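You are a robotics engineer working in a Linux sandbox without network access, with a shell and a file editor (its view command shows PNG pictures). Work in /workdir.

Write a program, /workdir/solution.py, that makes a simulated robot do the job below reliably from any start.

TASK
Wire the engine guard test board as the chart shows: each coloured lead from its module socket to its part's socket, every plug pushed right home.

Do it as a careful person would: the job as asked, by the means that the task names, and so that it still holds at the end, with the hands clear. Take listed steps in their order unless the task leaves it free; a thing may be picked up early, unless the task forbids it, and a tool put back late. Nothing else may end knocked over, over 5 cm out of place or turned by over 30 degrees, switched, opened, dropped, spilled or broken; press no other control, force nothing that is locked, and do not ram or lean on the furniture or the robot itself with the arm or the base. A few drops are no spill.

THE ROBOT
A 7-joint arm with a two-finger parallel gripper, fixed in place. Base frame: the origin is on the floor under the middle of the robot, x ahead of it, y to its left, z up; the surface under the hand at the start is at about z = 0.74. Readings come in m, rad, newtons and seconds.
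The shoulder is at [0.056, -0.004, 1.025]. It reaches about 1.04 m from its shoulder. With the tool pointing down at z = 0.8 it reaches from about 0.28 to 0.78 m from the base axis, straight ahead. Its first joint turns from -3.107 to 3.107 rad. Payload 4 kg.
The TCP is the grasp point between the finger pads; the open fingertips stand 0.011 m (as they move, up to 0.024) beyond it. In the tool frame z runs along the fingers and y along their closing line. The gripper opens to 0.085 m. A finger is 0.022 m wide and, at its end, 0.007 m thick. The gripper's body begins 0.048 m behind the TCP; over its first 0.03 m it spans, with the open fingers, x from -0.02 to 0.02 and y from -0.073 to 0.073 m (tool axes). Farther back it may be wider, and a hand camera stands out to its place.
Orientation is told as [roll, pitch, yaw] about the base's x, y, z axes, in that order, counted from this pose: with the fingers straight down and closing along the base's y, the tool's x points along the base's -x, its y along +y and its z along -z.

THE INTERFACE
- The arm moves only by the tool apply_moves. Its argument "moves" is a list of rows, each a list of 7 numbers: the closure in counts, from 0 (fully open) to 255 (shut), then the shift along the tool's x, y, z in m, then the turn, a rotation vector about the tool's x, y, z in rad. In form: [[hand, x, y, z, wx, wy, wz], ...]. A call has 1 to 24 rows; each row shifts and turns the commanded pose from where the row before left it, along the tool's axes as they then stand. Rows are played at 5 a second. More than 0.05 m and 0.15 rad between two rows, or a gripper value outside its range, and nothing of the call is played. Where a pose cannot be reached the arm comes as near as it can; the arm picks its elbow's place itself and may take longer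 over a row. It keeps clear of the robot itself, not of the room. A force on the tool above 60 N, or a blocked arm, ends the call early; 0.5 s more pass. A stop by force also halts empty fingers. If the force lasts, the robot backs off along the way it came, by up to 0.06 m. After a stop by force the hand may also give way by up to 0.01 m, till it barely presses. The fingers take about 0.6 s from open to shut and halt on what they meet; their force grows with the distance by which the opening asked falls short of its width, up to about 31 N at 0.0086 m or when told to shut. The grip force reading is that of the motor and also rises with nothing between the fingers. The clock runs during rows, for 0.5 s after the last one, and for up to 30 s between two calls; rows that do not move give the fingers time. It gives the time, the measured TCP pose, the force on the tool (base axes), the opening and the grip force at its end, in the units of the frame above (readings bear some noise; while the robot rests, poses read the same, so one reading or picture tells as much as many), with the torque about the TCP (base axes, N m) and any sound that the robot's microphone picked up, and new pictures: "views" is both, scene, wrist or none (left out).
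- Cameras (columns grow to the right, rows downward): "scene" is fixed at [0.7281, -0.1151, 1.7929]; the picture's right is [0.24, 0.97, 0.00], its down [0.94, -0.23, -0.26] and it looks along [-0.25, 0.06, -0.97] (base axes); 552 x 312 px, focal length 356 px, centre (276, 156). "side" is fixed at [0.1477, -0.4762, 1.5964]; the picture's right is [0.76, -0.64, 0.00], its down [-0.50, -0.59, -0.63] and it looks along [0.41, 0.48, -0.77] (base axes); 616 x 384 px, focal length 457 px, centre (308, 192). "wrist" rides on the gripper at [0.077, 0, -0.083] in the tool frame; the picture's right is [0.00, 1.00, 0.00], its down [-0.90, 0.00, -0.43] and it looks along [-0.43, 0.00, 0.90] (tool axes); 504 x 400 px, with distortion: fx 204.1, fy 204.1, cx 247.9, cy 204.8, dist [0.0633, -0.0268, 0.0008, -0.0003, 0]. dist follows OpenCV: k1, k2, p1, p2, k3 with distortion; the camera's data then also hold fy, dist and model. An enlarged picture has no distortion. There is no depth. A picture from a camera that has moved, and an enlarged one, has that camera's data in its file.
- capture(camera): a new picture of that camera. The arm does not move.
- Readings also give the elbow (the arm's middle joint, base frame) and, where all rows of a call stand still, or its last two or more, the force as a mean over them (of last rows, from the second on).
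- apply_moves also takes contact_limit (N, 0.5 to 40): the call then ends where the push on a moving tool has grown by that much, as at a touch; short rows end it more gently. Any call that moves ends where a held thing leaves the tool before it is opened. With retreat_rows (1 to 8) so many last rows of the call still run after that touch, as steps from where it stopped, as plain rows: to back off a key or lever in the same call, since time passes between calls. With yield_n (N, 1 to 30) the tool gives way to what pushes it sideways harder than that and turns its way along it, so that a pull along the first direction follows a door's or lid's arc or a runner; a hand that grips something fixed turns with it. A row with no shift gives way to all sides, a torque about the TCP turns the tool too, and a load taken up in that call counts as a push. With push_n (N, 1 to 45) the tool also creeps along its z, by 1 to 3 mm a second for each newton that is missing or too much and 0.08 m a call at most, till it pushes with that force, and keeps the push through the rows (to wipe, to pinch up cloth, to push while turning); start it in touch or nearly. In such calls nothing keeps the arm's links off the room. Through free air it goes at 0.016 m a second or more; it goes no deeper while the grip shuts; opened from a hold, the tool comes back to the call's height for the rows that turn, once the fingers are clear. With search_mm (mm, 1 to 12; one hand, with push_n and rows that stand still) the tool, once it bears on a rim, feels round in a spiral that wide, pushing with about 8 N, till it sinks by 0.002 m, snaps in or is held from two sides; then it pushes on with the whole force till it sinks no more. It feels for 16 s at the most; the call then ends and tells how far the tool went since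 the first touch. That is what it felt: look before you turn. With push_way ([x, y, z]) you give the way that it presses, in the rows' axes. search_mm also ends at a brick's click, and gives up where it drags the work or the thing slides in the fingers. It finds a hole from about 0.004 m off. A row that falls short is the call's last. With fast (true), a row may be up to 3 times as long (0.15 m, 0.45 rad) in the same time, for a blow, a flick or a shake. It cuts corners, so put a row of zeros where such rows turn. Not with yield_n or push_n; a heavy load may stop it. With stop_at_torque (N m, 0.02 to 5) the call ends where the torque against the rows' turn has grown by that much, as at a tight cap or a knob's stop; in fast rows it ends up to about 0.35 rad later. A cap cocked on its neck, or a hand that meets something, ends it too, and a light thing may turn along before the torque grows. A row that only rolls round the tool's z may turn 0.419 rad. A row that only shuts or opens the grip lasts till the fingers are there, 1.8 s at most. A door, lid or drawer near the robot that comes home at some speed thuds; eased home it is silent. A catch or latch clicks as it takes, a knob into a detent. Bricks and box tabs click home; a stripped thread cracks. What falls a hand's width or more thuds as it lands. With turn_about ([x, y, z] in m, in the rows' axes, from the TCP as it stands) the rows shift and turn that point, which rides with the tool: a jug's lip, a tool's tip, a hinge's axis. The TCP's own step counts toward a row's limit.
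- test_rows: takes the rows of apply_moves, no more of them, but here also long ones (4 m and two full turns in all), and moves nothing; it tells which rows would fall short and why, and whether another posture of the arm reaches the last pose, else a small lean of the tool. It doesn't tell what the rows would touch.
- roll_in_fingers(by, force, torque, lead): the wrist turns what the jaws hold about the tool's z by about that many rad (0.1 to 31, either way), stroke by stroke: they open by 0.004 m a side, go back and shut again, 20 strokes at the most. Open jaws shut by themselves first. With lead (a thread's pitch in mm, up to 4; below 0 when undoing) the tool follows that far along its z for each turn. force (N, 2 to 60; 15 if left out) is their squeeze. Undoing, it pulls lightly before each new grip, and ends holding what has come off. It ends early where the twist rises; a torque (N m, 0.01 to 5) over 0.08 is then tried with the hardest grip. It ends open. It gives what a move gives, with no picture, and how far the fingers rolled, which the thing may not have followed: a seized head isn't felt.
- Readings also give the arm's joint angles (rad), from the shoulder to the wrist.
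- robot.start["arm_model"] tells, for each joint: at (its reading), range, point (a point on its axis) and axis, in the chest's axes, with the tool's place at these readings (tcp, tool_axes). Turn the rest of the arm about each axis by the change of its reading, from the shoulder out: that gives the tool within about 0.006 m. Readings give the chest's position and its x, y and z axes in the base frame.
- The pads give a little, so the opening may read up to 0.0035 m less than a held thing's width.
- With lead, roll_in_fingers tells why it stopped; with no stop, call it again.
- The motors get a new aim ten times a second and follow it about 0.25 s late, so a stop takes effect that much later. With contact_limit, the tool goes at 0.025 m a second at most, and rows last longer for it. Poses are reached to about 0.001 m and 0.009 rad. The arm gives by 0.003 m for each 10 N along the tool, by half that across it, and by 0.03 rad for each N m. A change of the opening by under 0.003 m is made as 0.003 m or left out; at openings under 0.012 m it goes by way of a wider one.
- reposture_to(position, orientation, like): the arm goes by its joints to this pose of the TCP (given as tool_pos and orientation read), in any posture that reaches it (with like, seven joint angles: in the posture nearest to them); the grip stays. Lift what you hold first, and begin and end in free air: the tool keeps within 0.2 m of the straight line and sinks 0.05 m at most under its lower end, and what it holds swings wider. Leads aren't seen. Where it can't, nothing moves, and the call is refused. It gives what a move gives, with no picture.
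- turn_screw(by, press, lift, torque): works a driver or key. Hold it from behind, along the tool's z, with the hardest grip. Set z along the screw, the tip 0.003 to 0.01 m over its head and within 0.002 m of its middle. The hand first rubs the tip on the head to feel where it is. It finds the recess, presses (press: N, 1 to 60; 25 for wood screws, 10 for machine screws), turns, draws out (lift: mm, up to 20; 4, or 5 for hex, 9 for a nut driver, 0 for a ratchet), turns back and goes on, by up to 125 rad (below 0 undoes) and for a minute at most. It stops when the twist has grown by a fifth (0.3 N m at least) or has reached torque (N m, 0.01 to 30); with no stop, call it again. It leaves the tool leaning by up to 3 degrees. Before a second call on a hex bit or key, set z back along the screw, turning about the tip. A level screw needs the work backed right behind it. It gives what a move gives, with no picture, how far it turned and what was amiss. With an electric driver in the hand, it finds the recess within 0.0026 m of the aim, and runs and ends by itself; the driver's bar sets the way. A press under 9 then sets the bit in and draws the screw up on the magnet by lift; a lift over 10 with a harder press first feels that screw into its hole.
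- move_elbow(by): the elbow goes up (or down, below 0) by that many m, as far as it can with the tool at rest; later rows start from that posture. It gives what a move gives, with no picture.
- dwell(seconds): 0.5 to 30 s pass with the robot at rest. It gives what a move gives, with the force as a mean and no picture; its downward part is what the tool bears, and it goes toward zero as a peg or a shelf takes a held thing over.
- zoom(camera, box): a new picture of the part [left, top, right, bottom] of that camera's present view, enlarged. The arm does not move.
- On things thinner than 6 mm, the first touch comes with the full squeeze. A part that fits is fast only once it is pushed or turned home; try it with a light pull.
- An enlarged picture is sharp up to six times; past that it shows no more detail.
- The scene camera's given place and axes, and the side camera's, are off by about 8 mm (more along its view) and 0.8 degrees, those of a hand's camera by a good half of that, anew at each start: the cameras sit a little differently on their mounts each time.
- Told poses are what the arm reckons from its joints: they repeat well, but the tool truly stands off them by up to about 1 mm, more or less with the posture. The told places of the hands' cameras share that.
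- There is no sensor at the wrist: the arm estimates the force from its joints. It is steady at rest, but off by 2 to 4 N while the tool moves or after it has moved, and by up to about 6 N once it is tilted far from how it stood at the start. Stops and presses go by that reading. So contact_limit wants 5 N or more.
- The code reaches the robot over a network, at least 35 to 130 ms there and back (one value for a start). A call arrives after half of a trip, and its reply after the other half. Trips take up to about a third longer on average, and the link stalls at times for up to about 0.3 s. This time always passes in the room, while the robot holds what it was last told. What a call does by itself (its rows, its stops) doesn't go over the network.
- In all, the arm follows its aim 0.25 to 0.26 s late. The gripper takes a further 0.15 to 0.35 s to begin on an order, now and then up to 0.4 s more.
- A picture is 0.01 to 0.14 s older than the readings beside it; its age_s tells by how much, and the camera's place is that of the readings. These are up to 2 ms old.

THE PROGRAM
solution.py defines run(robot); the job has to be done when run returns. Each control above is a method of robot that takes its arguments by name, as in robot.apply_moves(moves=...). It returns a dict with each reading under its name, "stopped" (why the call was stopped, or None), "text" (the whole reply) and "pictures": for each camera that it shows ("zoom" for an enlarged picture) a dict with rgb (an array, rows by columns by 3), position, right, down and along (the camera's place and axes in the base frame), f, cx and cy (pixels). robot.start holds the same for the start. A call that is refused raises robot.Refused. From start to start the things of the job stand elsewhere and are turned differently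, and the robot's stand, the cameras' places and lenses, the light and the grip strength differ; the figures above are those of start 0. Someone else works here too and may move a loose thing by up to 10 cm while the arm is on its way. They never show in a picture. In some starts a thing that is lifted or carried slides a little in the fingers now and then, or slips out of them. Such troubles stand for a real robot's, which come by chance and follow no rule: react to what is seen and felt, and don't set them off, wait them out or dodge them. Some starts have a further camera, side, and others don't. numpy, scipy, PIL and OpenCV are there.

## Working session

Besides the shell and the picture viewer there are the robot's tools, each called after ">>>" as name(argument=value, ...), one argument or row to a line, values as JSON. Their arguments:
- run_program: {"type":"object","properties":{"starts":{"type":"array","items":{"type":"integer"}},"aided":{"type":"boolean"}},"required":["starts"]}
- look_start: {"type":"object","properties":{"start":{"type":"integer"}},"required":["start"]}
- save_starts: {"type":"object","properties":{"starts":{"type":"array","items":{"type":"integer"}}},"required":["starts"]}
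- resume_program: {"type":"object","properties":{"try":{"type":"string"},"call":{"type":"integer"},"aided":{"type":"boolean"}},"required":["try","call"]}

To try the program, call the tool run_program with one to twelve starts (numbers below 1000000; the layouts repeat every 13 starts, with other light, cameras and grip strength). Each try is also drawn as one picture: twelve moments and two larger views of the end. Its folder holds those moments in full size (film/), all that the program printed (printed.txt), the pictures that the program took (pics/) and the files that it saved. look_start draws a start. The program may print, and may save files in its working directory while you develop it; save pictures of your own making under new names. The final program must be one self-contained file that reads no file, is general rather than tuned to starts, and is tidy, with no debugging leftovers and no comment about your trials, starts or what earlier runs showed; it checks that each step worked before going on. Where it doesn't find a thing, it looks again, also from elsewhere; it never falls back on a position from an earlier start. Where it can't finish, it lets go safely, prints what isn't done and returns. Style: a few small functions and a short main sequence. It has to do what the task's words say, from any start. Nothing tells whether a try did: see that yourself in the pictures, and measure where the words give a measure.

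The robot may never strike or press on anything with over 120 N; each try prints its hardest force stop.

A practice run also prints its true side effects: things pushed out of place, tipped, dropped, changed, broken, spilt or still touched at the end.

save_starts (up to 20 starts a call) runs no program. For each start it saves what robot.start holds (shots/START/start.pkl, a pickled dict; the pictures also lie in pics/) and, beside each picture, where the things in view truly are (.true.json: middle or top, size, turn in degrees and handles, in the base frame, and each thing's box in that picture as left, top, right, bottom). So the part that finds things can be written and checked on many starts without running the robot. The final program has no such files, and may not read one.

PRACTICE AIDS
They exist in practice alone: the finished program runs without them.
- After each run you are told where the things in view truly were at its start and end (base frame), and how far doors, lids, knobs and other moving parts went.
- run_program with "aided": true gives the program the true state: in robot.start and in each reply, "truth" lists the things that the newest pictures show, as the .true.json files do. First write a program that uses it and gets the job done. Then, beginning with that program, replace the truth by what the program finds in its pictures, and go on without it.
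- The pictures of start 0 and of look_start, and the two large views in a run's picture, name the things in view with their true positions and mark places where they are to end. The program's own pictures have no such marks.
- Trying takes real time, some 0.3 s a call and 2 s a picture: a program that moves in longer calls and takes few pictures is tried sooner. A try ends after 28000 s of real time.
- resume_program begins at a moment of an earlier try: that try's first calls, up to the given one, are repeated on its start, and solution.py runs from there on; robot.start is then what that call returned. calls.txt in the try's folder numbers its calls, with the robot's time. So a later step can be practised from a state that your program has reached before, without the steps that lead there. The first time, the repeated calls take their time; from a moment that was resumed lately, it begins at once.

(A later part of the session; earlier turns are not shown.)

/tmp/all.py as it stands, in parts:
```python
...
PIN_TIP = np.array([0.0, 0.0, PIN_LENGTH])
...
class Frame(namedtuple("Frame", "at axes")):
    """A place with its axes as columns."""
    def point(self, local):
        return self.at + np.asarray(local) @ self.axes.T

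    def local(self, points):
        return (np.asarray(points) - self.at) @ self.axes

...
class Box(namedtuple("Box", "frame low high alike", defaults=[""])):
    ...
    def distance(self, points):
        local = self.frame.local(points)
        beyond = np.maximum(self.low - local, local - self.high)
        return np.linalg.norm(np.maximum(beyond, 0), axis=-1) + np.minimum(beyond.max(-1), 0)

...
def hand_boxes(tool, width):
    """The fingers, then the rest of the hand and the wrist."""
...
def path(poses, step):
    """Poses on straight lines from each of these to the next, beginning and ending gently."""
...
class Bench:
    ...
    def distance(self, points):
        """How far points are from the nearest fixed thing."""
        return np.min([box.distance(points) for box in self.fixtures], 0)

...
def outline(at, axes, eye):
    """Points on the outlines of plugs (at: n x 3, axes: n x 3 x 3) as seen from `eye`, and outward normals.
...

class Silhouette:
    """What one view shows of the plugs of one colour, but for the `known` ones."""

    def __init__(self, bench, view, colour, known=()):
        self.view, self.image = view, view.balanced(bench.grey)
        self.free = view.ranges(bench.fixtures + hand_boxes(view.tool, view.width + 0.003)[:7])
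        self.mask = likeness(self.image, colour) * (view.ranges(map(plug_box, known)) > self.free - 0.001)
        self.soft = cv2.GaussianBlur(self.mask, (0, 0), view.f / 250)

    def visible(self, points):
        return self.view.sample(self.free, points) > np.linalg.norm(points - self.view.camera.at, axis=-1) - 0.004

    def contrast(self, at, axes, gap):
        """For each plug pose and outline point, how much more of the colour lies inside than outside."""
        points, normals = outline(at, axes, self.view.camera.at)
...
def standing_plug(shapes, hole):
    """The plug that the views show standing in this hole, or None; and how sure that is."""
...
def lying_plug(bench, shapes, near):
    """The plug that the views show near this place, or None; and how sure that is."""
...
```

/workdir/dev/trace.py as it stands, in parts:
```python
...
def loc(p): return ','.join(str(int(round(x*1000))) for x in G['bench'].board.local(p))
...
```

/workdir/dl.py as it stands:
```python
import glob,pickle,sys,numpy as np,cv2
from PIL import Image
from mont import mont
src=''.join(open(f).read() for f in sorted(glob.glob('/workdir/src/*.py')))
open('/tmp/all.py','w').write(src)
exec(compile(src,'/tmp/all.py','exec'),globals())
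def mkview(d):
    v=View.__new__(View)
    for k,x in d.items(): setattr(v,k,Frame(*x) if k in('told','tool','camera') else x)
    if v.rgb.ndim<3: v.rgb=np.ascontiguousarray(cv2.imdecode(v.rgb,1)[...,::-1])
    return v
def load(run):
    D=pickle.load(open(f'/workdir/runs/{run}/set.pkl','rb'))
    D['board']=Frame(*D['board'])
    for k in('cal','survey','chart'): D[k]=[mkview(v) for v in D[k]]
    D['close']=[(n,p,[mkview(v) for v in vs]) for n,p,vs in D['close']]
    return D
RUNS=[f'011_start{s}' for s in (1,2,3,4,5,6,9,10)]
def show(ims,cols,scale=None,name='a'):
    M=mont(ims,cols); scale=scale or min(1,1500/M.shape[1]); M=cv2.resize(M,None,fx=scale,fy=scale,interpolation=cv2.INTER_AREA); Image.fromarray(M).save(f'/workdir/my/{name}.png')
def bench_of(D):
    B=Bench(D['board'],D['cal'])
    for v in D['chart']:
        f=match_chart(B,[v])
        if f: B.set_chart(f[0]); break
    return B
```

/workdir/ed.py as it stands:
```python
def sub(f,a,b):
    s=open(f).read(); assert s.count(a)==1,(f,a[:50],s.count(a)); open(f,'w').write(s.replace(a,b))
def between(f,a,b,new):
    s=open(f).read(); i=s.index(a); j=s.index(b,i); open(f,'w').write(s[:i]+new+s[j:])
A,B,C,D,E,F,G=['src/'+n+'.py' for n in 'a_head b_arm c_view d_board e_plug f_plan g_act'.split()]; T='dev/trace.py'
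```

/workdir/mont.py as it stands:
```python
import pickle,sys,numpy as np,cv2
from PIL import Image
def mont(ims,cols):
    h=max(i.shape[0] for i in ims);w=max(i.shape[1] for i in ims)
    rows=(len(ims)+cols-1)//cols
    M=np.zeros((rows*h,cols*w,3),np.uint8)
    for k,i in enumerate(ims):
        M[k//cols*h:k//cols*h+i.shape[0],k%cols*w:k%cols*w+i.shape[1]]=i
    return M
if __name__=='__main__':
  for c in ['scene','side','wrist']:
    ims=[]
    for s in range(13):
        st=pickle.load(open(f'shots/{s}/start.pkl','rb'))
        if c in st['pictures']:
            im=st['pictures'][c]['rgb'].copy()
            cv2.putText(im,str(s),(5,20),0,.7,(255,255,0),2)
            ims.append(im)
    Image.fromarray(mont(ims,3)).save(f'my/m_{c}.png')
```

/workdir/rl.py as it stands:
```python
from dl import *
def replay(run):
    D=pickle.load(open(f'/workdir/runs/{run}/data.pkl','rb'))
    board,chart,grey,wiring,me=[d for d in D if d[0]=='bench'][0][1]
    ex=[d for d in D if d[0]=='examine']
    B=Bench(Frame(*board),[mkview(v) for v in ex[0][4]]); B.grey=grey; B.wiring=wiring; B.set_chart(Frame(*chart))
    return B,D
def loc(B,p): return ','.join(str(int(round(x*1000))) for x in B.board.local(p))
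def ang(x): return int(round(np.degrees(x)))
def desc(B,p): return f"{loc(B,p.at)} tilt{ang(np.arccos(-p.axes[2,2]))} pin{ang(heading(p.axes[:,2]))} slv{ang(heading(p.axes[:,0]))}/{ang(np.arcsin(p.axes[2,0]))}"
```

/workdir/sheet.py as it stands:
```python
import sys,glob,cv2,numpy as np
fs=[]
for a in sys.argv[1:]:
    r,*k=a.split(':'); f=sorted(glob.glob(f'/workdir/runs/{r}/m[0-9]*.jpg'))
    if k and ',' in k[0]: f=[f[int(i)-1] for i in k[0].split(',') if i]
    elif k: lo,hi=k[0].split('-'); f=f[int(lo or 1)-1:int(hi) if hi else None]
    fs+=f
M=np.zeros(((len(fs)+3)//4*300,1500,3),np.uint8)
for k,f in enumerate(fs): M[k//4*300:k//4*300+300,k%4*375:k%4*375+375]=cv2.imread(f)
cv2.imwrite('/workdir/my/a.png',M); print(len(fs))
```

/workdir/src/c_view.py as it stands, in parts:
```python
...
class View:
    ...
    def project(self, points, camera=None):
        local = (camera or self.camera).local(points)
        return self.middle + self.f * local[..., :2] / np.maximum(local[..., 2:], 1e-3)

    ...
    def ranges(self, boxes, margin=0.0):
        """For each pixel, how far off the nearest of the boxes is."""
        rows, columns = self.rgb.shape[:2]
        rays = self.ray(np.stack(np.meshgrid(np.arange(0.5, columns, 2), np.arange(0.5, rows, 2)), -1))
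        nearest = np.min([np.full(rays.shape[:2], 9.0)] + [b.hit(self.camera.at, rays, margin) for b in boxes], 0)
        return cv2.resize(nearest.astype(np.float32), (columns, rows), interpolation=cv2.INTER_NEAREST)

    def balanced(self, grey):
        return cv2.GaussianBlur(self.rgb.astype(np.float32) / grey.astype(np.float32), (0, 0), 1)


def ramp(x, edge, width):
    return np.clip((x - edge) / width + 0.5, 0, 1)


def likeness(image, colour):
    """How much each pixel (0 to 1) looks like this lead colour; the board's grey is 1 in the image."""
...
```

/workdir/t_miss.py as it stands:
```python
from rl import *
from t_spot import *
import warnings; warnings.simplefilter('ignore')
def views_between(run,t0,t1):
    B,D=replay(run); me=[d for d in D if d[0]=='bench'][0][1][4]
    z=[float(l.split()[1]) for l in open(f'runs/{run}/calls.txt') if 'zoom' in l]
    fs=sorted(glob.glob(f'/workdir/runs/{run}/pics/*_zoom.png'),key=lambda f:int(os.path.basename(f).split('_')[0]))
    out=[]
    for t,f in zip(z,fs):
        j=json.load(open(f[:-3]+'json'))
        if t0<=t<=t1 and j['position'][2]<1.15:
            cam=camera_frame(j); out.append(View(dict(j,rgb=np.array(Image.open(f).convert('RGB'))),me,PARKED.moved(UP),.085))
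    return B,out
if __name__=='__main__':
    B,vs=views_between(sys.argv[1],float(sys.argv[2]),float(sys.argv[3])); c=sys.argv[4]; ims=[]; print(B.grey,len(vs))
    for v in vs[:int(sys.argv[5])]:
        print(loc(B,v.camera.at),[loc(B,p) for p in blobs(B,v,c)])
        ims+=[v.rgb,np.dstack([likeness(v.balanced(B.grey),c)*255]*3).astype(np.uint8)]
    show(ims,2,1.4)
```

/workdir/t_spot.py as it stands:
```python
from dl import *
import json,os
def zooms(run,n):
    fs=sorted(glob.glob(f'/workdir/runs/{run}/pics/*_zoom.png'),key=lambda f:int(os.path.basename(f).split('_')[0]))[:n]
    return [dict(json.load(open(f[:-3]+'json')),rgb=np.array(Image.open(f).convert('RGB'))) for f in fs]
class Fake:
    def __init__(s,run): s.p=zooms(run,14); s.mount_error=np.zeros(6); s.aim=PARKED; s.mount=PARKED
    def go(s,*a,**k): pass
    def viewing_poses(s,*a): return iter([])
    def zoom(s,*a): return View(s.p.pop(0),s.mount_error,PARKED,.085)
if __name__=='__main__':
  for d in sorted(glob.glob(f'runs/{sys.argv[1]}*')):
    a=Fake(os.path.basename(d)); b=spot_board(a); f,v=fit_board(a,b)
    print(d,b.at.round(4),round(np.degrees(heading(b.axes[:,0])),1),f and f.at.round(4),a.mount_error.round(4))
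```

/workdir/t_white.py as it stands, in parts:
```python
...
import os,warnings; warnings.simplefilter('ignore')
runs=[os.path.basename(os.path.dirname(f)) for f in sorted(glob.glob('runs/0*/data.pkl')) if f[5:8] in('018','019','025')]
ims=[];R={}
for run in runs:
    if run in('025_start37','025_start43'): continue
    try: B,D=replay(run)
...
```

View /workdir/my/a.png

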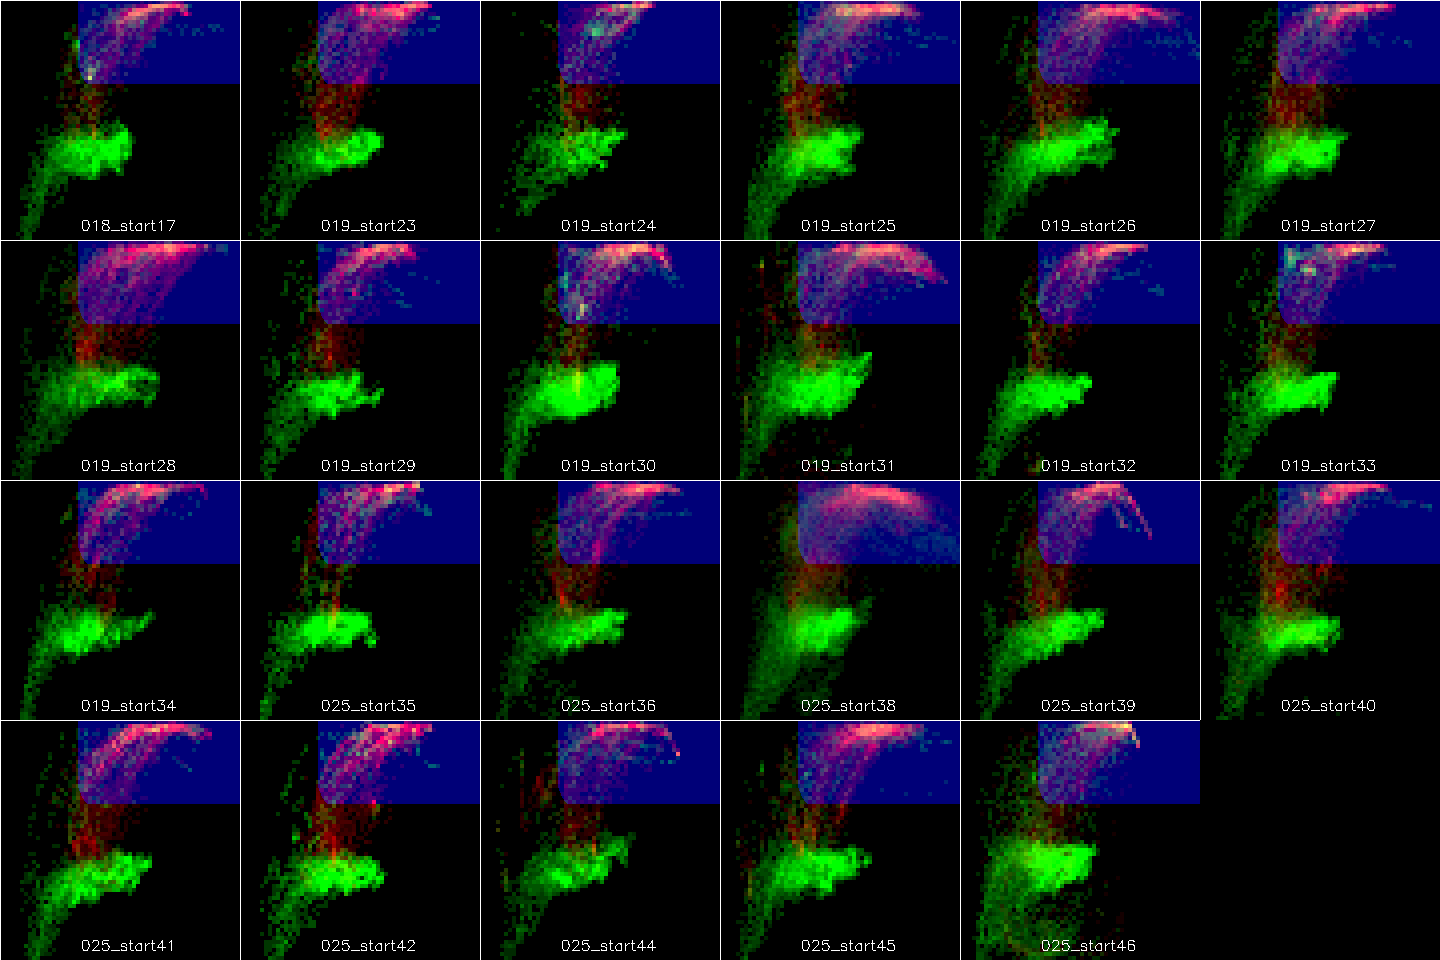

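```bash
cd /workdir && export OMP_NUM_THREADS=1 && for r in 38 40 45; do grep -B3 -A3 "start_pin True.\{200,\}" runs/025_start$r/log.txt | cut -c1-900; echo; done; python sheet.py 025_start38:1-16
```

```text
[325]   plan insert  cost-15 at 102,-230,32 lean18 spin-40 slant-18 open0.03 sleeve157
[344]   take True 0.0137 
[366]   carry True 0.0132 -57,86,101
[450]   start_pin True 25/2/2 18/10/1 17/14/2 25/2/2 17/7/3 17/12/4 26/1/2 17/8/2 17/13/3 25/1/2 17/9/2 17/12/2 26/2/1 17/8/1 17/12/2 25/2/1 16/9/2 16/13/3 25/2/2 16/8/2 16/11/1 25/0/1 16/8/2 16/11/3 25/2/1 16/6/1 16/10/1 16/14/3 26/1/2 16/6/1 16/11/2 26/2/2 15/4/1 15/8/0 15/12/2 25/2/1 15/4/1 15/8/0 14/12/1 25/2/2 14/4/1 14/8/1 13/10/3 12/15/5 11/17/7 11/16/8 11/16/8 11/16/8 11/16/7 11/15/7 11/2/2
[463]   press 7 False 19.5/2/1 -4.1/2/1
[463]   -> not yet
[473] == socket 7 white call 292

[445]   plan insert  cost-15 at 66,-229,32 lean12 spin-39 slant0 open0.03 sleeve157
[466]   take True 0.0136 
[488]   carry True 0.0136 -60,84,103
[577]   start_pin True 25/1/1 17/10/4 17/13/5 25/1/1 17/9/3 17/12/3 25/0/1 17/8/2 17/13/2 25/1/2 17/10/3 17/13/2 25/1/1 17/8/1 17/13/3 25/0/2 17/8/4 17/11/4 25/1/2 17/7/3 17/13/4 25/1/1 17/8/3 17/13/3 25/0/1 17/8/3 17/13/3 25/0/3 17/9/2 17/12/3 24/0/2 17/7/2 17/13/4 25/1/1 17/7/3 17/12/3 25/0/1 17/8/1 17/13/2 25/1/3 15/7/2 13/4/3 13/10/5 13/13/5 13/18/6 13/18/6 13/17/3 13/17/4 13/17/4 13/17/2 13/2/1
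[590]   press 7 False 20.2/1/2 13.2/29/5
[590]   -> not yet
[598] == socket 7 white call 351

[977]   plan insert  cost-16 at -22,-231,32 lean0 spin-47 slant0 open0.03 sleeve-157
[1000]   take True 0.0137 
[1022]   carry True 0.0137 -59,-82,102
[1067]   start_pin True 25/-1/1 18/9/4 26/-1/2 18/8/3 26/0/1 18/8/2 18/12/2 25/-3/1 18/6/2 25/-1/2 18/8/3 18/13/3 25/-1/1 18/7/4 18/13/5 25/0/2 14/1/2 14/4/2 14/9/4 14/13/4 14/18/5 14/18/5 14/18/5 14/17/4 14/18/5 14/17/2 13/0/2
[1080]   press 10 False 20.0/0/1 13.0/27/5
[1080]   -> not yet
[1088] == socket 10 red call 651

16
```

View /workdir/my/a.png

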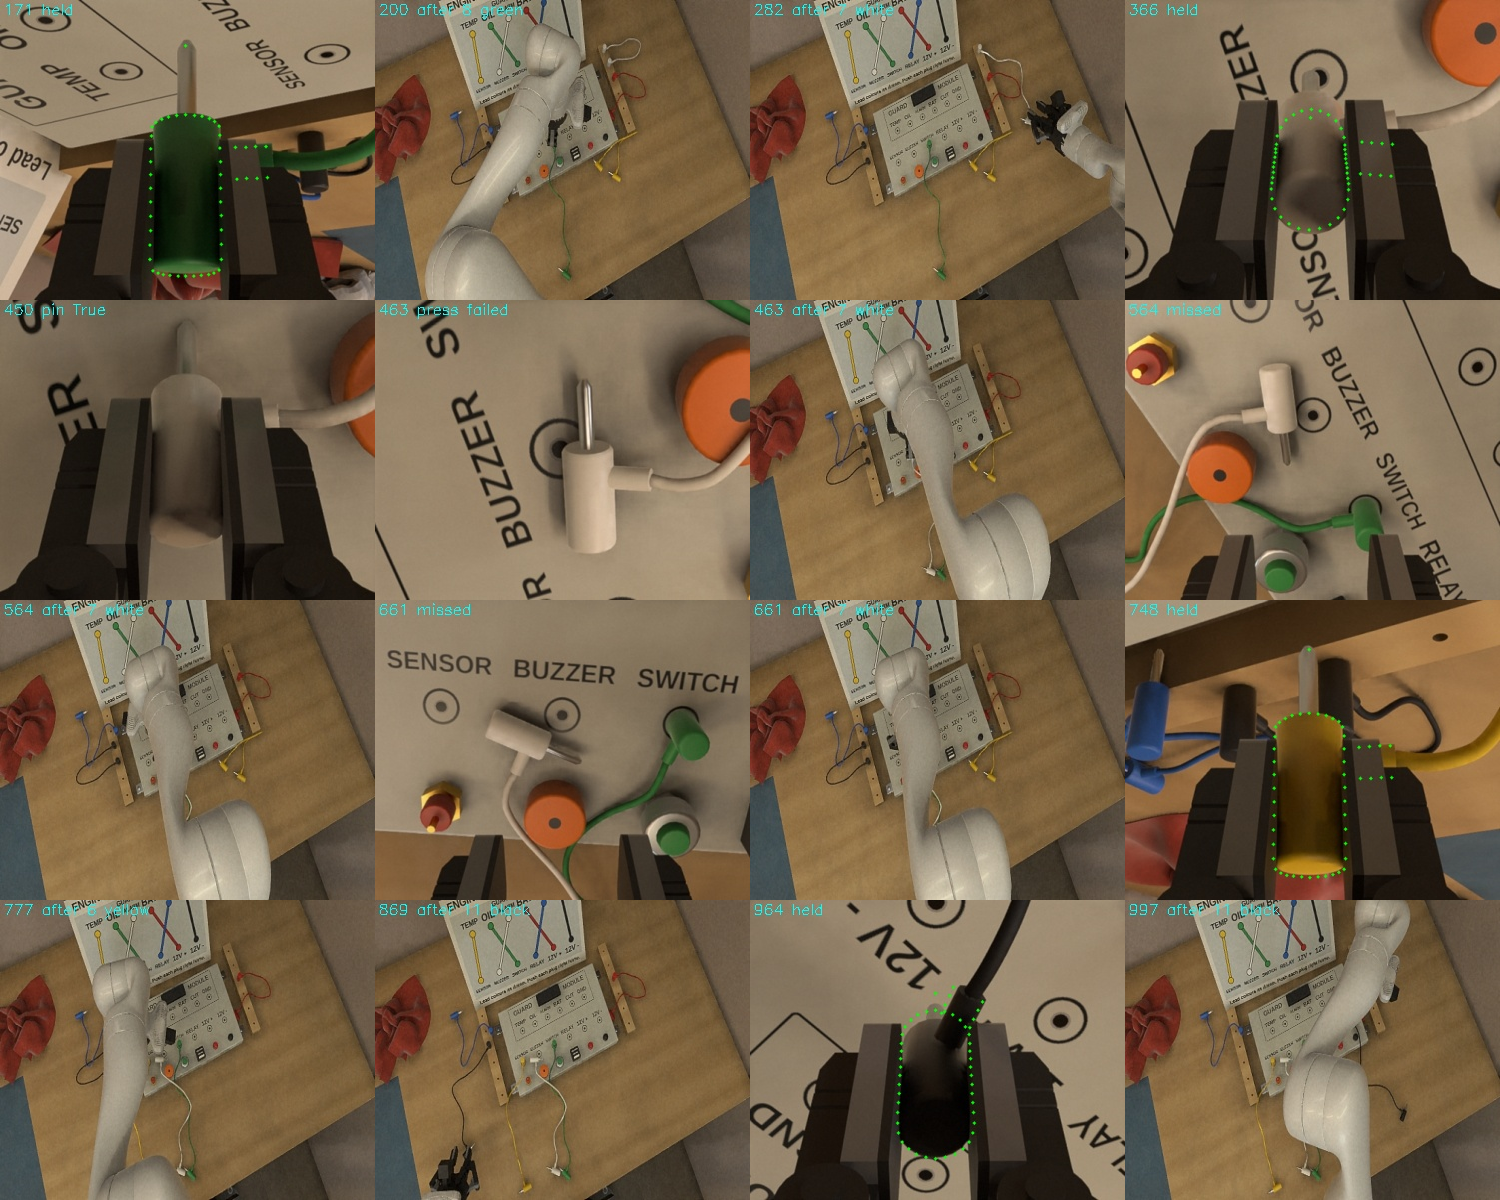

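```bash
cd /workdir && export OMP_NUM_THREADS=1 && cat held.py sheet.py; grep -h "plan insert" -A3 runs/025_start*/log.txt runs/019_start*/log.txt | grep -A3 "at [-0-9]*,-\?23[0-9],3[0-9]" | grep "plan\|start_pin" | cut -c1-130 | paste - - | awk '{$1="";print}' | cut -c1-200 | head -60
```

```text
import sys,re,glob,cv2,numpy as np
def frames(run):
    """index of mNNN.jpg for log events"""
    n=0; out=[]; sock=None
    for l in open(f'/workdir/runs/{run}/log.txt'):
        m=re.search(r'== socket (\d+)',l)
        if m: sock=int(m[1])
        if 'cord grasps' in l and not 'grasps 0 ' in l: n+=1; out.append((n,sock,'cord',l))
        if 'take False' in l: n+=1; out.append((n,sock,'missed',l))
        if 'start_pin' in l:
            n+=1; out.append((n,sock,'held',l))
            k=len(re.findall(r'-?\d+/-?\d+/\d+',l))
            if 'False' in l or k>13: n+=1; out.append((n,sock,'pin',l))
        if 'press' in l and 'False' in l: n+=1; out.append((n,sock,'press',l))
        if '  ->' in l: n+=1; out.append((n,sock,'after',l))
        if 'checked 12' in l: n+=4
    return out
import sys,glob,cv2,numpy as np
fs=[]
for a in sys.argv[1:]:
    r,*k=a.split(':'); f=sorted(glob.glob(f'/workdir/runs/{r}/m[0-9]*.jpg'))
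    if k and ',' in k[0]: f=[f[int(i)-1] for i in k[0].split(',') if i]
    elif k: lo,hi=k[0].split('-'); f=f[int(lo or 1)-1:int(hi) if hi else None]
    fs+=f
M=np.zeros(((len(fs)+3)//4*300,1500,3),np.uint8)
for k,f in enumerate(fs): M[k//4*300:k//4*300+300,k%4*375:k%4*375+375]=cv2.imread(f)
cv2.imwrite('/workdir/my/a.png',M); print(len(fs))
 plan insert cost-16 at 22,-233,31 lean0 spin117 slant0 open0.03 sleeve-157 [756] start_pin True 25/-1/1 13/-1/3 12/0/2 11/2/0 7/2/1 6/3/1 5/6/1 4/9/1 4/0/1
 plan insert cost-16 at 20,232,31 lean0 spin22 slant0 open0.03 sleeve-157 [881] start_pin True 14/0/2 13/2/1 12/5/2 9/3/2 7/3/2 5/6/0 5/-1/2
 plan insert cost-16 at -63,233,32 lean0 spin-78 slant0 open0.03 sleeve157 [179] start_pin True 25/1/1 14/1/3 13/4/2 12/7/1 12/8/2 7/5/2 7/8/1 7/0/3
 plan insert cost-15 at 58,-231,31 lean18 spin-10 slant-18 open0.03 sleeve157 [280] start_pin True 25/-1/1 13/0/1 13/2/2 12/5/3 11/8/4 6/6/2 6/8/4 6/3/3
 plan insert cost-16 at -63,-231,32 lean0 spin-92 slant0 open0.03 sleeve157 [408] start_pin True 26/0/1 13/1/2 13/3/3 13/6/3 12/9/4 8/6/2 6/7/3 6/10/2 6/0/0
 plan insert cost-15 at -22,232,32 lean0 spin-17 slant0 open0.03 sleeve-157 [525] start_pin True 26/1/1 14/2/1 13/4/0 12/7/1 12/10/2 11/12/2 6/7/3 6/9/1 6/0/0
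 plan insert cost-16 at -22,-231,32 lean0 spin-17 slant0 open0.03 sleeve-157 [730] start_pin True 26/0/1 14/0/2 13/2/1 11/5/1 8/2/2 6/4/1 5/7/4 5/0/2
 plan insert cost-15 at 102,-230,32 lean18 spin-40 slant-18 open0.03 sleeve157 [450] start_pin True 25/2/2 18/10/1 17/14/2 25/2/2 17/7/3 17/12/4 26/1/2 17/8/2 17/13/3 25/1/2 17/9/2 17/12/2 26/2/1 17/8
 plan insert cost-16 at 20,233,32 lean0 spin141 slant0 open0.03 sleeve-157 [980] start_pin True 25/2/0 17/9/2 17/12/3 25/0/1 13/2/0 13/5/1 11/7/1 10/9/2 10/12/2 6/12/0 6/4/2
 plan insert cost-16 at 22,-232,32 lean0 spin-162 slant0 open0.03 sleeve-157 [1102] start_pin True 25/3/1 14/2/1 13/6/1 12/8/2 7/6/0 6/8/1 6/11/0 6/3/2
 plan insert cost-16 at 62,-232,32 lean0 spin-6 slant0 open0.03 sleeve157 [329] start_pin True 25/0/1 18/9/1 26/0/3 14/1/4 13/4/3 12/7/3 8/3/4 7/6/3 6/9/3 6/0/1
 plan insert cost-16 at -111,-233,32 lean7 spin5 slant0 open0.03 sleeve157 [580] start_pin True 25/2/2 14/1/2 13/4/1 12/8/1 11/10/1 7/7/2 6/11/2 6/2/2
 plan insert cost-15 at 20,-232,32 lean0 spin30 slant0 open0.03 sleeve-157 [691] start_pin True 25/-1/3 14/2/1 13/5/1 12/8/1 12/10/1 7/7/2 7/1/2
 plan insert cost-16 at -20,232,32 lean0 spin147 slant0 open0.03 sleeve-157 [813] start_pin True 25/1/4 13/2/3 12/3/3 9/4/2 7/3/3 6/5/2 5/7/1 4/9/3 4/0/4
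 plan insert cost-15 at -58,-230,30 lean18 spin-160 slant-18 open0.03 sleeve157 [875] start_pin True 25/2/2 14/2/2 12/4/2 11/8/3 7/5/2 6/7/2 5/10/3 5/3/1
 plan insert cost-16 at -22,-232,32 lean0 spin-14 slant0 open0.03 sleeve-157 [991] start_pin True 25/2/1 14/4/1 13/7/1 12/9/0 8/7/1 7/8/0 6/12/2 6/2/1
 plan insert cost-16 at 63,233,32 lean0 spin-72 slant0 open0.03 sleeve-157 [1105] start_pin True 24/2/1 14/2/2 13/6/2 12/9/3 12/12/2 7/7/3 6/11/2 6/2/2
 plan insert cost-16 at -64,231,32 lean0 spin49 slant0 open0.03 sleeve157 [183] start_pin True 25/1/1 14/0/2 13/4/2 12/7/1 8/7/3 6/7/4 5/10/3 5/3/5
 plan insert cost-16 at 62,-232,32 lean0 spin5 slant0 open0.03 sleeve157 [539] start_pin True 25/3/1 15/3/1 14/6/1 13/9/2 8/6/2 7/8/1 7/10/0 7/1/1
 plan insert cost-15 at -23,232,31 lean0 spin-5 slant0 open0.03 sleeve-157 [653] start_pin True 26/0/1 17/7/2 12/3/3 12/7/4 8/6/4 7/7/3 6/10/2 6/2/3
 plan insert cost-15 at -17,-230,32 lean6 spin-1 slant0 open0.03 sleeve-157 [882] start_pin True 25/2/1 18/8/2 18/12/1 25/-1/0 18/7/2 18/12/2 26/-1/1 14/2/0 14/5/1 13/7/1 12/10/1 9/10/2 9/14/1 9/14/1 
 plan insert cost-15 at 101,232,30 lean18 spin9 slant-18 open0.03 sleeve-157 [990] start_pin True 26/1/2 14/1/2 13/3/1 12/6/1 11/8/3 7/6/4 6/9/1 6/2/1
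 plan insert cost-16 at 62,-232,32 lean0 spin12 slant0 open0.03 sleeve157 [293] start_pin True 26/0/2 14/1/1 13/3/2 12/6/3 8/5/1 7/6/1 6/9/1 6/0/1
 plan insert cost-15 at -63,-232,32 lean3 spin84 slant0 open0.03 sleeve157 [422] start_pin True 25/0/2 14/0/3 13/3/1 12/5/2 8/5/1 7/6/1 6/9/1 6/1/1
 plan insert cost-16 at 22,-232,32 lean0 spin-158 slant0 open0.03 sleeve-157 [543] start_pin True 25/0/1 13/1/1 12/3/0 9/4/0 8/4/2 6/5/1 5/9/3 5/2/2
 plan insert cost-15 at -64,233,32 lean0 spin-36 slant0 open0.03 sleeve157 [201] start_pin True 25/-1/1 17/6/3 17/9/4 25/-1/1 18/7/3 18/10/4 26/-1/0 14/2/2 13/3/2 12/5/2 11/6/3 9/8/2 9/13/3 9/15/1 9/1
 plan insert cost-16 at -22,231,32 lean0 spin21 slant0 open0.03 sleeve-157 [729] start_pin True 25/-2/1 17/4/2 17/7/3 10/1/1 9/3/2 7/4/2 6/6/3 6/0/2
 plan insert cost-16 at -22,232,32 lean0 spin-13 slant0 open0.03 sleeve-157 [912] start_pin True 25/0/1 17/5/2 12/2/1 12/7/2 11/10/1 8/6/1 6/8/1 6/0/1
 plan insert cost-16 at -22,-231,32 lean0 spin-47 slant0 open0.03 sleeve-157 [1067] start_pin True 25/-1/1 18/9/4 26/-1/2 18/8/3 26/0/1 18/8/2 18/12/2 25/-3/1 18/6/2 25/-1/2 18/8/3 18/13/3 25/-1/1 18/
 plan insert cost-16 at 104,232,32 lean0 spin-33 slant0 open0.03 sleeve-157 [1396] start_pin True 25/-1/3 14/3/4 13/6/4 11/4/4 8/5/4 7/8/6 7/2/3
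 plan insert cost-15 at -63,231,32 lean0 spin73 slant0 open0.03 sleeve157 [170] start_pin True 26/1/2 14/1/2 13/4/1 10/5/1 7/5/2 6/8/2 6/3/2
 plan insert cost-16 at 62,-231,32 lean0 spin-30 slant0 open0.03 sleeve157 [324] start_pin True 25/1/2 14/0/1 13/3/1 12/6/1 8/4/1 7/6/2 6/9/3 6/0/0
 plan insert cost-16 at -106,-232,32 lean0 spin-29 slant0 open0.03 sleeve157 [452] start_pin True 25/1/0 14/3/1 13/4/1 10/4/0 7/4/0 7/6/1 6/9/2 6/1/1
 plan insert cost-16 at -20,233,32 lean0 spin-138 slant0 open0.03 sleeve-157 [666] start_pin True 25/1/2 14/0/1 13/3/1 12/6/3 12/9/4 6/5/4 6/9/5 6/0/2
 plan insert cost-16 at -21,-231,32 lean0 spin-96 slant0 open0.03 sleeve-157 [879] start_pin True 25/1/3 14/0/1 13/2/1 12/5/1 8/2/0 7/5/1 6/8/3 6/-1/1
 plan insert cost-16 at -63,233,32 lean0 spin-87 slant0 open0.03 sleeve157 [197] start_pin True 25/1/0 14/1/1 13/3/1 12/6/2 8/5/2 7/4/2 6/8/2 5/10/1 5/1/1
 plan insert cost-16 at -62,-232,32 lean0 spin-158 slant0 open0.03 sleeve157 [436] start_pin True 25/1/0 13/3/1 13/5/1 12/7/0 9/7/0 6/7/1 6/10/2 6/2/1
 plan insert cost-16 at -21,232,32 lean0 spin137 slant0 open0.03 sleeve-157 [561] start_pin True 25/1/1 14/4/2 13/6/2 13/9/3 12/12/4 7/7/1 7/10/3 7/2/4
 plan insert cost-15 at 19,-230,31 lean14 spin-53 slant-18 open0.03 sleeve-157 [766] start_pin True 25/1/1 14/3/1 13/5/1 12/7/0 8/5/0 7/7/1 6/10/3 6/2/1
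 plan insert cost-16 at 104,-231,31 lean0 spin-37 slant0 open0.03 sleeve157 [395] start_pin True 25/1/1 14/0/2 12/4/1 12/7/2 11/9/1 7/6/2 6/10/2 6/1/0
 plan insert cost-13 at -16,-234,31 lean0 spin-31 slant0 open0.03 sleeve-157 [872] start_pin True 25/0/1 13/2/1 13/5/2 12/8/2 11/11/2 7/7/2 6/9/2 6/1/0
 plan insert cost-16 at -22,233,31 lean0 spin-47 slant0 open0.03 sleeve-157 [988] start_pin True 25/2/1 16/6/1 11/3/2 11/5/2 8/4/3 6/5/4 5/7/5 4/10/3 4/0/2
 plan insert cost-15 at 63,234,32 lean3 spin141 slant0 open0.03 sleeve-157 [1104] start_pin True 25/1/0 14/1/1 13/5/1 12/7/2 8/4/1 7/5/1 6/10/2 6/1/1
 plan insert cost-15 at 105,-232,32 lean18 spin-3 slant-18 open0.03 sleeve157 [366] start_pin True 25/-1/2 14/0/1 13/3/1 10/2/2 7/4/2 7/7/2 7/0/1
 plan insert cost-16 at -20,231,32 lean0 spin144 slant0 open0.03 sleeve-157 [721] start_pin True 25/0/1 14/1/1 13/4/1 12/7/2 9/5/1 7/6/3 7/9/4 6/1/3
 plan insert cost-16 at 21,-233,32 lean0 spin61 slant0 open0.03 sleeve-157 [927] start_pin False 25/0/1 18/7/3 18/12/4 25/-2/2 24/-2/2 18/7/3 25/-1/1 25/-1/2 14/1/3 13/5/3 12/7/3 12/10/3 10/11/2 10/16
 plan insert cost-16 at 62,-233,31 lean0 spin34 slant0 open0.03 sleeve157 [524] start_pin True 25/0/3 13/-1/1 13/3/2 12/6/2 11/9/3 6/6/2 6/10/3 6/1/1
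 plan insert cost-16 at -59,-230,32 lean6 spin26 slant0 open0.03 sleeve157 [859] start_pin False 25/-2/1 17/6/3 17/10/1 24/-2/1 24/-2/1 18/9/3 25/-2/2 25/-1/1 13/0/2 13/2/2 12/5/1 10/6/0 9/9/2 9/13/2 
 plan insert cost-16 at 22,-231,31 lean0 spin44 slant0 open0.03 sleeve-157 [1211] start_pin True 26/-1/2 17/4/3 12/2/1 12/5/2 11/8/3 6/4/3 6/7/5 6/-1/2
 plan insert cost-16 at -22,233,31 lean0 spin-45 slant0 open0.03 sleeve-157 [1342] start_pin True 25/-1/2 16/4/2 16/8/3 25/-2/1 24/-2/1 17/8/4 24/-3/1 24/-2/2 18/6/3 18/11/3 24/-2/1 25/-2/0 14/-1/2 13
 plan insert cost-16 at 62,231,31 lean0 spin63 slant0 open0.03 sleeve-157 [1559] start_pin True 25/-2/1 13/-2/1 12/0/2 11/3/2 7/2/1 6/3/1 5/6/1 5/-1/1
 plan insert cost-16 at -62,-232,32 lean0 spin-164 slant0 open0.03 sleeve157 [429] start_pin True 25/0/1 14/-1/2 13/2/3 13/5/4 12/9/5 7/4/2 6/8/2 6/-1/1
 plan insert cost-15 at 64,-231,31 lean0 spin-141 slant0 open0.03 sleeve157 [632] start_pin True 25/-2/1 13/-1/2 13/2/2 12/5/3 11/8/4 7/4/2 5/8/2 5/0/1
 plan insert cost-16 at -22,-233,32 lean0 spin52 slant0 open0.03 sleeve-157 [750] start_pin True 25/0/0 14/1/2 13/4/1 12/7/2 9/6/1 7/6/2 6/9/2 6/0/1
 plan insert cost-16 at 63,231,32 lean0 spin131 slant0 open0.03 sleeve-157 [863] start_pin True 26/1/1 14/2/0 13/5/1 12/7/1 9/5/1 7/6/1 7/10/4 7/0/1
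 plan insert cost-16 at -63,233,31 lean0 spin-65 slant0 open0.03 sleeve157 [175] start_pin True 25/-1/0 14/0/1 13/2/1 12/5/1 8/4/1 6/5/1 5/8/2 5/1/0
 plan insert cost-15 at 62,-231,31 lean0 spin-34 slant0 open0.03 sleeve157 [508] start_pin True 25/0/1 13/1/1 13/4/1 12/7/2 11/8/2 7/5/1 6/8/2 6/1/0
 plan insert cost-15 at -22,232,31 lean0 spin-4 slant0 open0.03 sleeve-157 [627] start_pin True 25/1/1 13/1/1 12/3/1 12/6/2 11/9/3 6/4/1 5/7/3 5/10/1 5/0/1
 plan insert cost-15 at 21,-231,32 lean3 spin36 slant0 open0.03 sleeve-157 [838] start_pin True 25/0/1 14/2/1 13/5/1 12/7/2 12/10/3 7/6/2 6/10/2 6/1/1
 plan insert cost-15 at 104,233,31 lean18 spin161 slant18 open0.03 sleeve-157 [950] start_pin True 25/1/2 14/1/1 13/4/2 12/7/3 11/11/3 7/7/1 6/8/3 6/1/1
```

```bash
cd /workdir && export OMP_NUM_THREADS=1 && cat > t_w2.py <<'E'
from t_miss import *
L=[]
runs=[os.path.basename(os.path.dirname(f)) for f in sorted(glob.glob('runs/0*/data.pkl')) if f[5:8] >='017']
for run in runs:
    try: B,D=replay(run)
    except Exception: continue
    ex=[d for d in D if d[0]=='examine' and d[2]=='white' and B.fixtures[0].distance(d[3])<.02 and abs(B.board.local(d[3])[1])<.13 and abs(B.board.local(d[3])[0])<.09]
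    if ex and run not in ('025_start37','025_start43'): print(run,[(int(d[1]),loc(B,d[3])) for d in ex]); L.append((B,mkview(ex[0][4][1])))
for s in (35,36,39,41,42,44,45):
    run=f'025_start{s}'; B,vs=views_between(run,[float(l.split()[1]) for l in open(f'runs/{run}/calls.txt')][-1]-40 if s!=42 else 1470,1e5 if s!=42 else 1480); L.append((B,vs[-2] if s!=42 else vs[0]))
ims=[]
for B,v in L[:12]:
    im=cv2.GaussianBlur(v.balanced(B.grey),(0,0),1); t=np.sqrt(im[...,0]*im[...,2])/im[...,1]-1
    ims+=[v.rgb,np.dstack([np.clip(128+t*2000,0,255)]*3).astype(np.uint8)]
show(ims,4)
E
python t_w2.py
```

```text
018_start17 [(343, '-60,84,14')]
019_start31 [(2907, '15,23,14')]
019_start33 [(2309, '-60,84,14')]
021_start34 [(2227, '15,23,14')]
025_start38 [(487, '-60,84,14'), (585, '-60,84,14'), (1251, '-60,84,14'), (1343, '-60,84,14')]
025_start40 [(612, '-60,84,14')]
025_start46 [(1159, '-60,84,14'), (1474, '-60,84,14'), (1552, '-60,84,14')]
```

View /workdir/my/a.png

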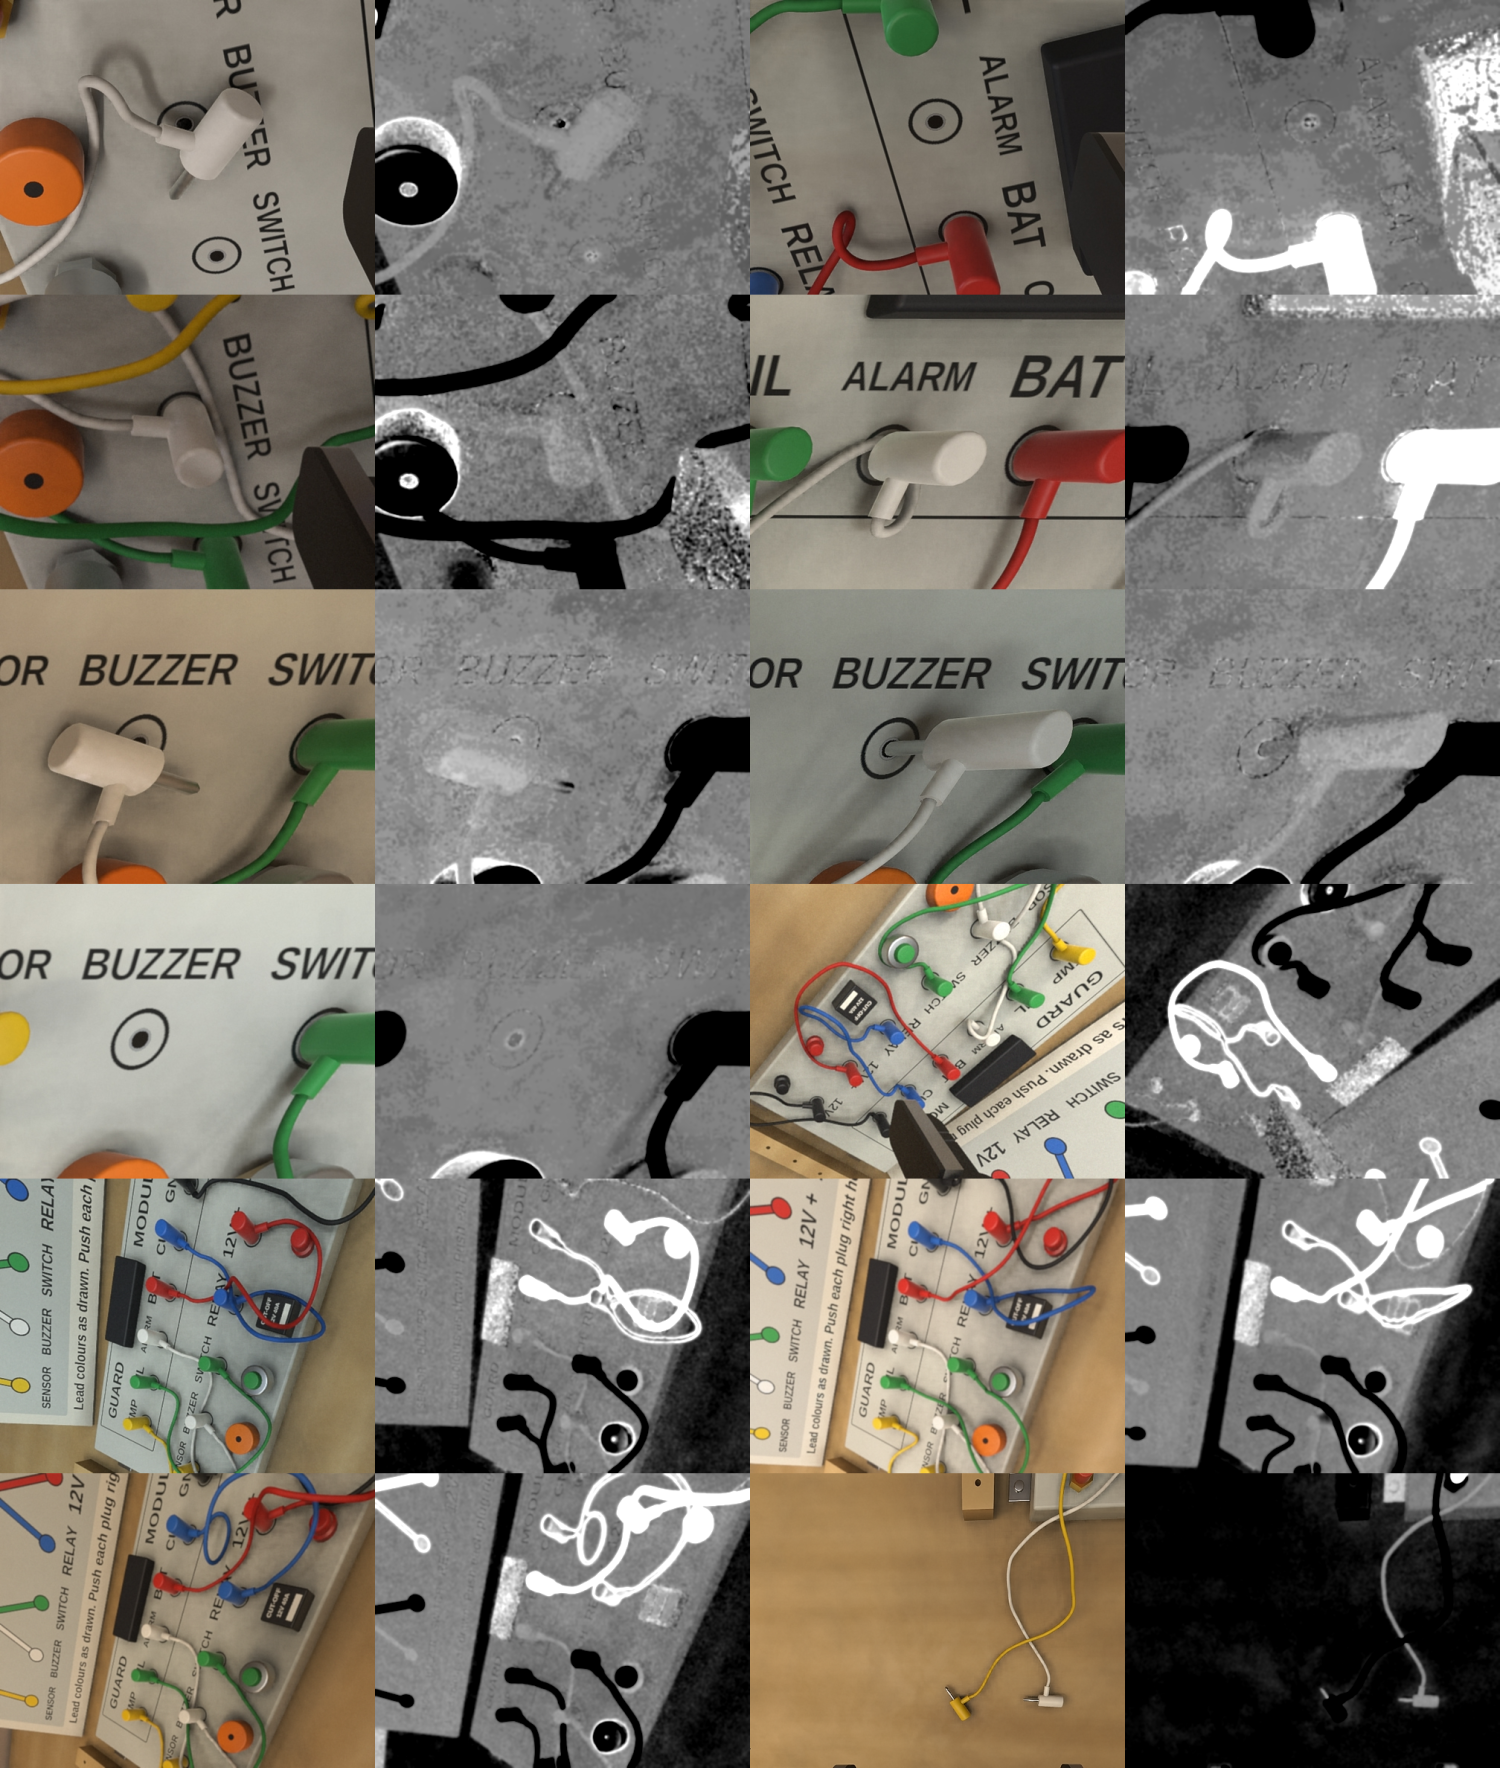

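```bash
cd /workdir && export OMP_NUM_THREADS=1 && cp -r src /tmp/src025b && python - <<'E'
from ed import *
sub(E,'''class Silhouette:
    """What one view shows of the plugs of one colour, but for the `known` ones."""

    def __init__(self, bench, view, colour, known=()):
        self.view, self.image = view, view.balanced(bench.grey)
        self.free = view.ranges(bench.fixtures + hand_boxes(view.tool, view.width + 0.003)[:7])
        self.mask = likeness(self.image, colour) * (''','''def lead_mask(bench, view, colour):
    """How much each pixel looks like this colour's lead. Over the board, only a pinker tint tells the white one."""
    image = view.balanced(bench.grey)
    mask = likeness(image, colour)
    pale = colour == "white" and (mask > 0) & (view.ranges(bench.fixtures[:1], 0.001) < 1)
    if np.sum(pale) > 5000:
        red, green, blue = cv2.GaussianBlur(image, (0, 0), 1.5)[pale].T
        tint = np.sqrt(red * blue) / green
        mask[pale] *= ramp(tint - np.median(tint), 0.008, 0.008)
    return mask


class Silhouette:
    """What one view shows of the plugs of one colour, but for the `known` ones."""

    def __init__(self, bench, view, colour, known=()):
        self.view, self.image = view, view.balanced(bench.grey)
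        self.free = view.ranges(bench.fixtures + hand_boxes(view.tool, view.width + 0.003)[:7])
        self.mask = lead_mask(bench, view, colour) * (''')
E
cat > t_w3.py <<'E'
from rl import *
import dl,os,warnings; warnings.simplefilter('ignore')
new=dl.lead_mask; old=lambda B,v,c: likeness(v.balanced(B.grey),c)
runs=[os.path.basename(os.path.dirname(f)) for f in sorted(glob.glob('runs/0*/data.pkl')) if f[5:8]>='017']
ims=[]
for run in runs:
    if run in('025_start37','025_start43'): continue
    try: B,D=replay(run)
    except Exception: continue
    for d in D:
        if not(d[0]=='examine' and d[2]=='white' and len(d[4])>1): continue
        x,y,_=B.board.local(d[3]); on=abs(y)<.13 and abs(x)<.09
        if (sys.argv[1]=='on')!=on or (not on and B.fixtures[0].distance(d[3])>.06): continue
        res=[]; views=[mkview(v) for v in d[4]]; known=[Frame(*k) for k in d[5]]; place=d[3]
        for f in (old,new):
            dl.lead_mask=f
            shapes=[Silhouette(B,v,'white',known) for v in views]
            fits=[standing_plug(shapes,h) for h in B.holes if np.linalg.norm((h-place)[:2])<.025]
            res.append(max(fits+[lying_plug(B,shapes,place)],key=lambda f:f[1]))
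        print(run,int(d[1]),loc(B,place),*[f'| {r[1]:.2f} '+(desc(B,r[0]) if r[0] else '') for r in res],flush=True)
        v=views[1]; im=v.rgb.copy()
        for r,c in zip(res,((255,0,0),(0,255,0))):
            if r[0]:
                for q in v.project(np.r_[outline(r[0].at[None],r[0].axes[None],v.camera.at)[0][0],r[0].point([PIN_TIP])]): cv2.circle(im,(int(q[0]),int(q[1])),3,c,-1)
        ims+=[im,np.dstack([shapes[1].mask*255]*3).astype(np.uint8)]
show(ims[:48],6)
E
time python t_w3.py on
```

```text
018_start17 343 -60,84,14 | 0.59 -59,73,6 tilt78 pin-127 slv143/5 | 0.63 -59,73,6 tilt77 pin-127 slv144/5
019_start31 2907 15,23,14 | 0.00  | 0.00 
019_start33 2309 -60,84,14 | 0.61 -60,84,-1 tilt0 pin-155 slv158/0 | 0.47 -60,84,-1 tilt0 pin-155 slv157/0
021_start34 2227 15,23,14 | 0.58 15,23,4 tilt0 pin-87 slv165/0 | 0.63 15,23,2 tilt0 pin-17 slv172/0
025_start38 487 -60,84,14 | 0.48 -60,84,-1 tilt0 pin19 slv88/0 | 0.61 -68,84,6 tilt90 pin-105 slv165/18
025_start38 585 -60,84,14 | 0.58 -64,113,7 tilt90 pin68 slv-22/44 | 0.65 -74,87,6 tilt90 pin-112 slv158/10
025_start38 1251 -60,84,14 | 0.48 -64,116,5 tilt86 pin70 slv164/-39 | 0.00 
025_start38 1343 -60,84,14 | 0.00  | 0.63 -71,90,6 tilt90 pin-109 slv161/-3
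025_start40 612 -60,84,14 | 0.00  | 0.42 -60,79,13 tilt17 pin107 slv151/12
025_start46 1159 -60,84,14 | 0.00  | 0.00 
025_start46 1474 -60,84,14 | 0.56 -60,84,-1 tilt0 pin-126 slv61/0 | 0.00 
025_start46 1552 -60,84,14 | 0.00  | 0.00 
real	0m35.626s
user	0m30.612s
sys	0m1.522s
```

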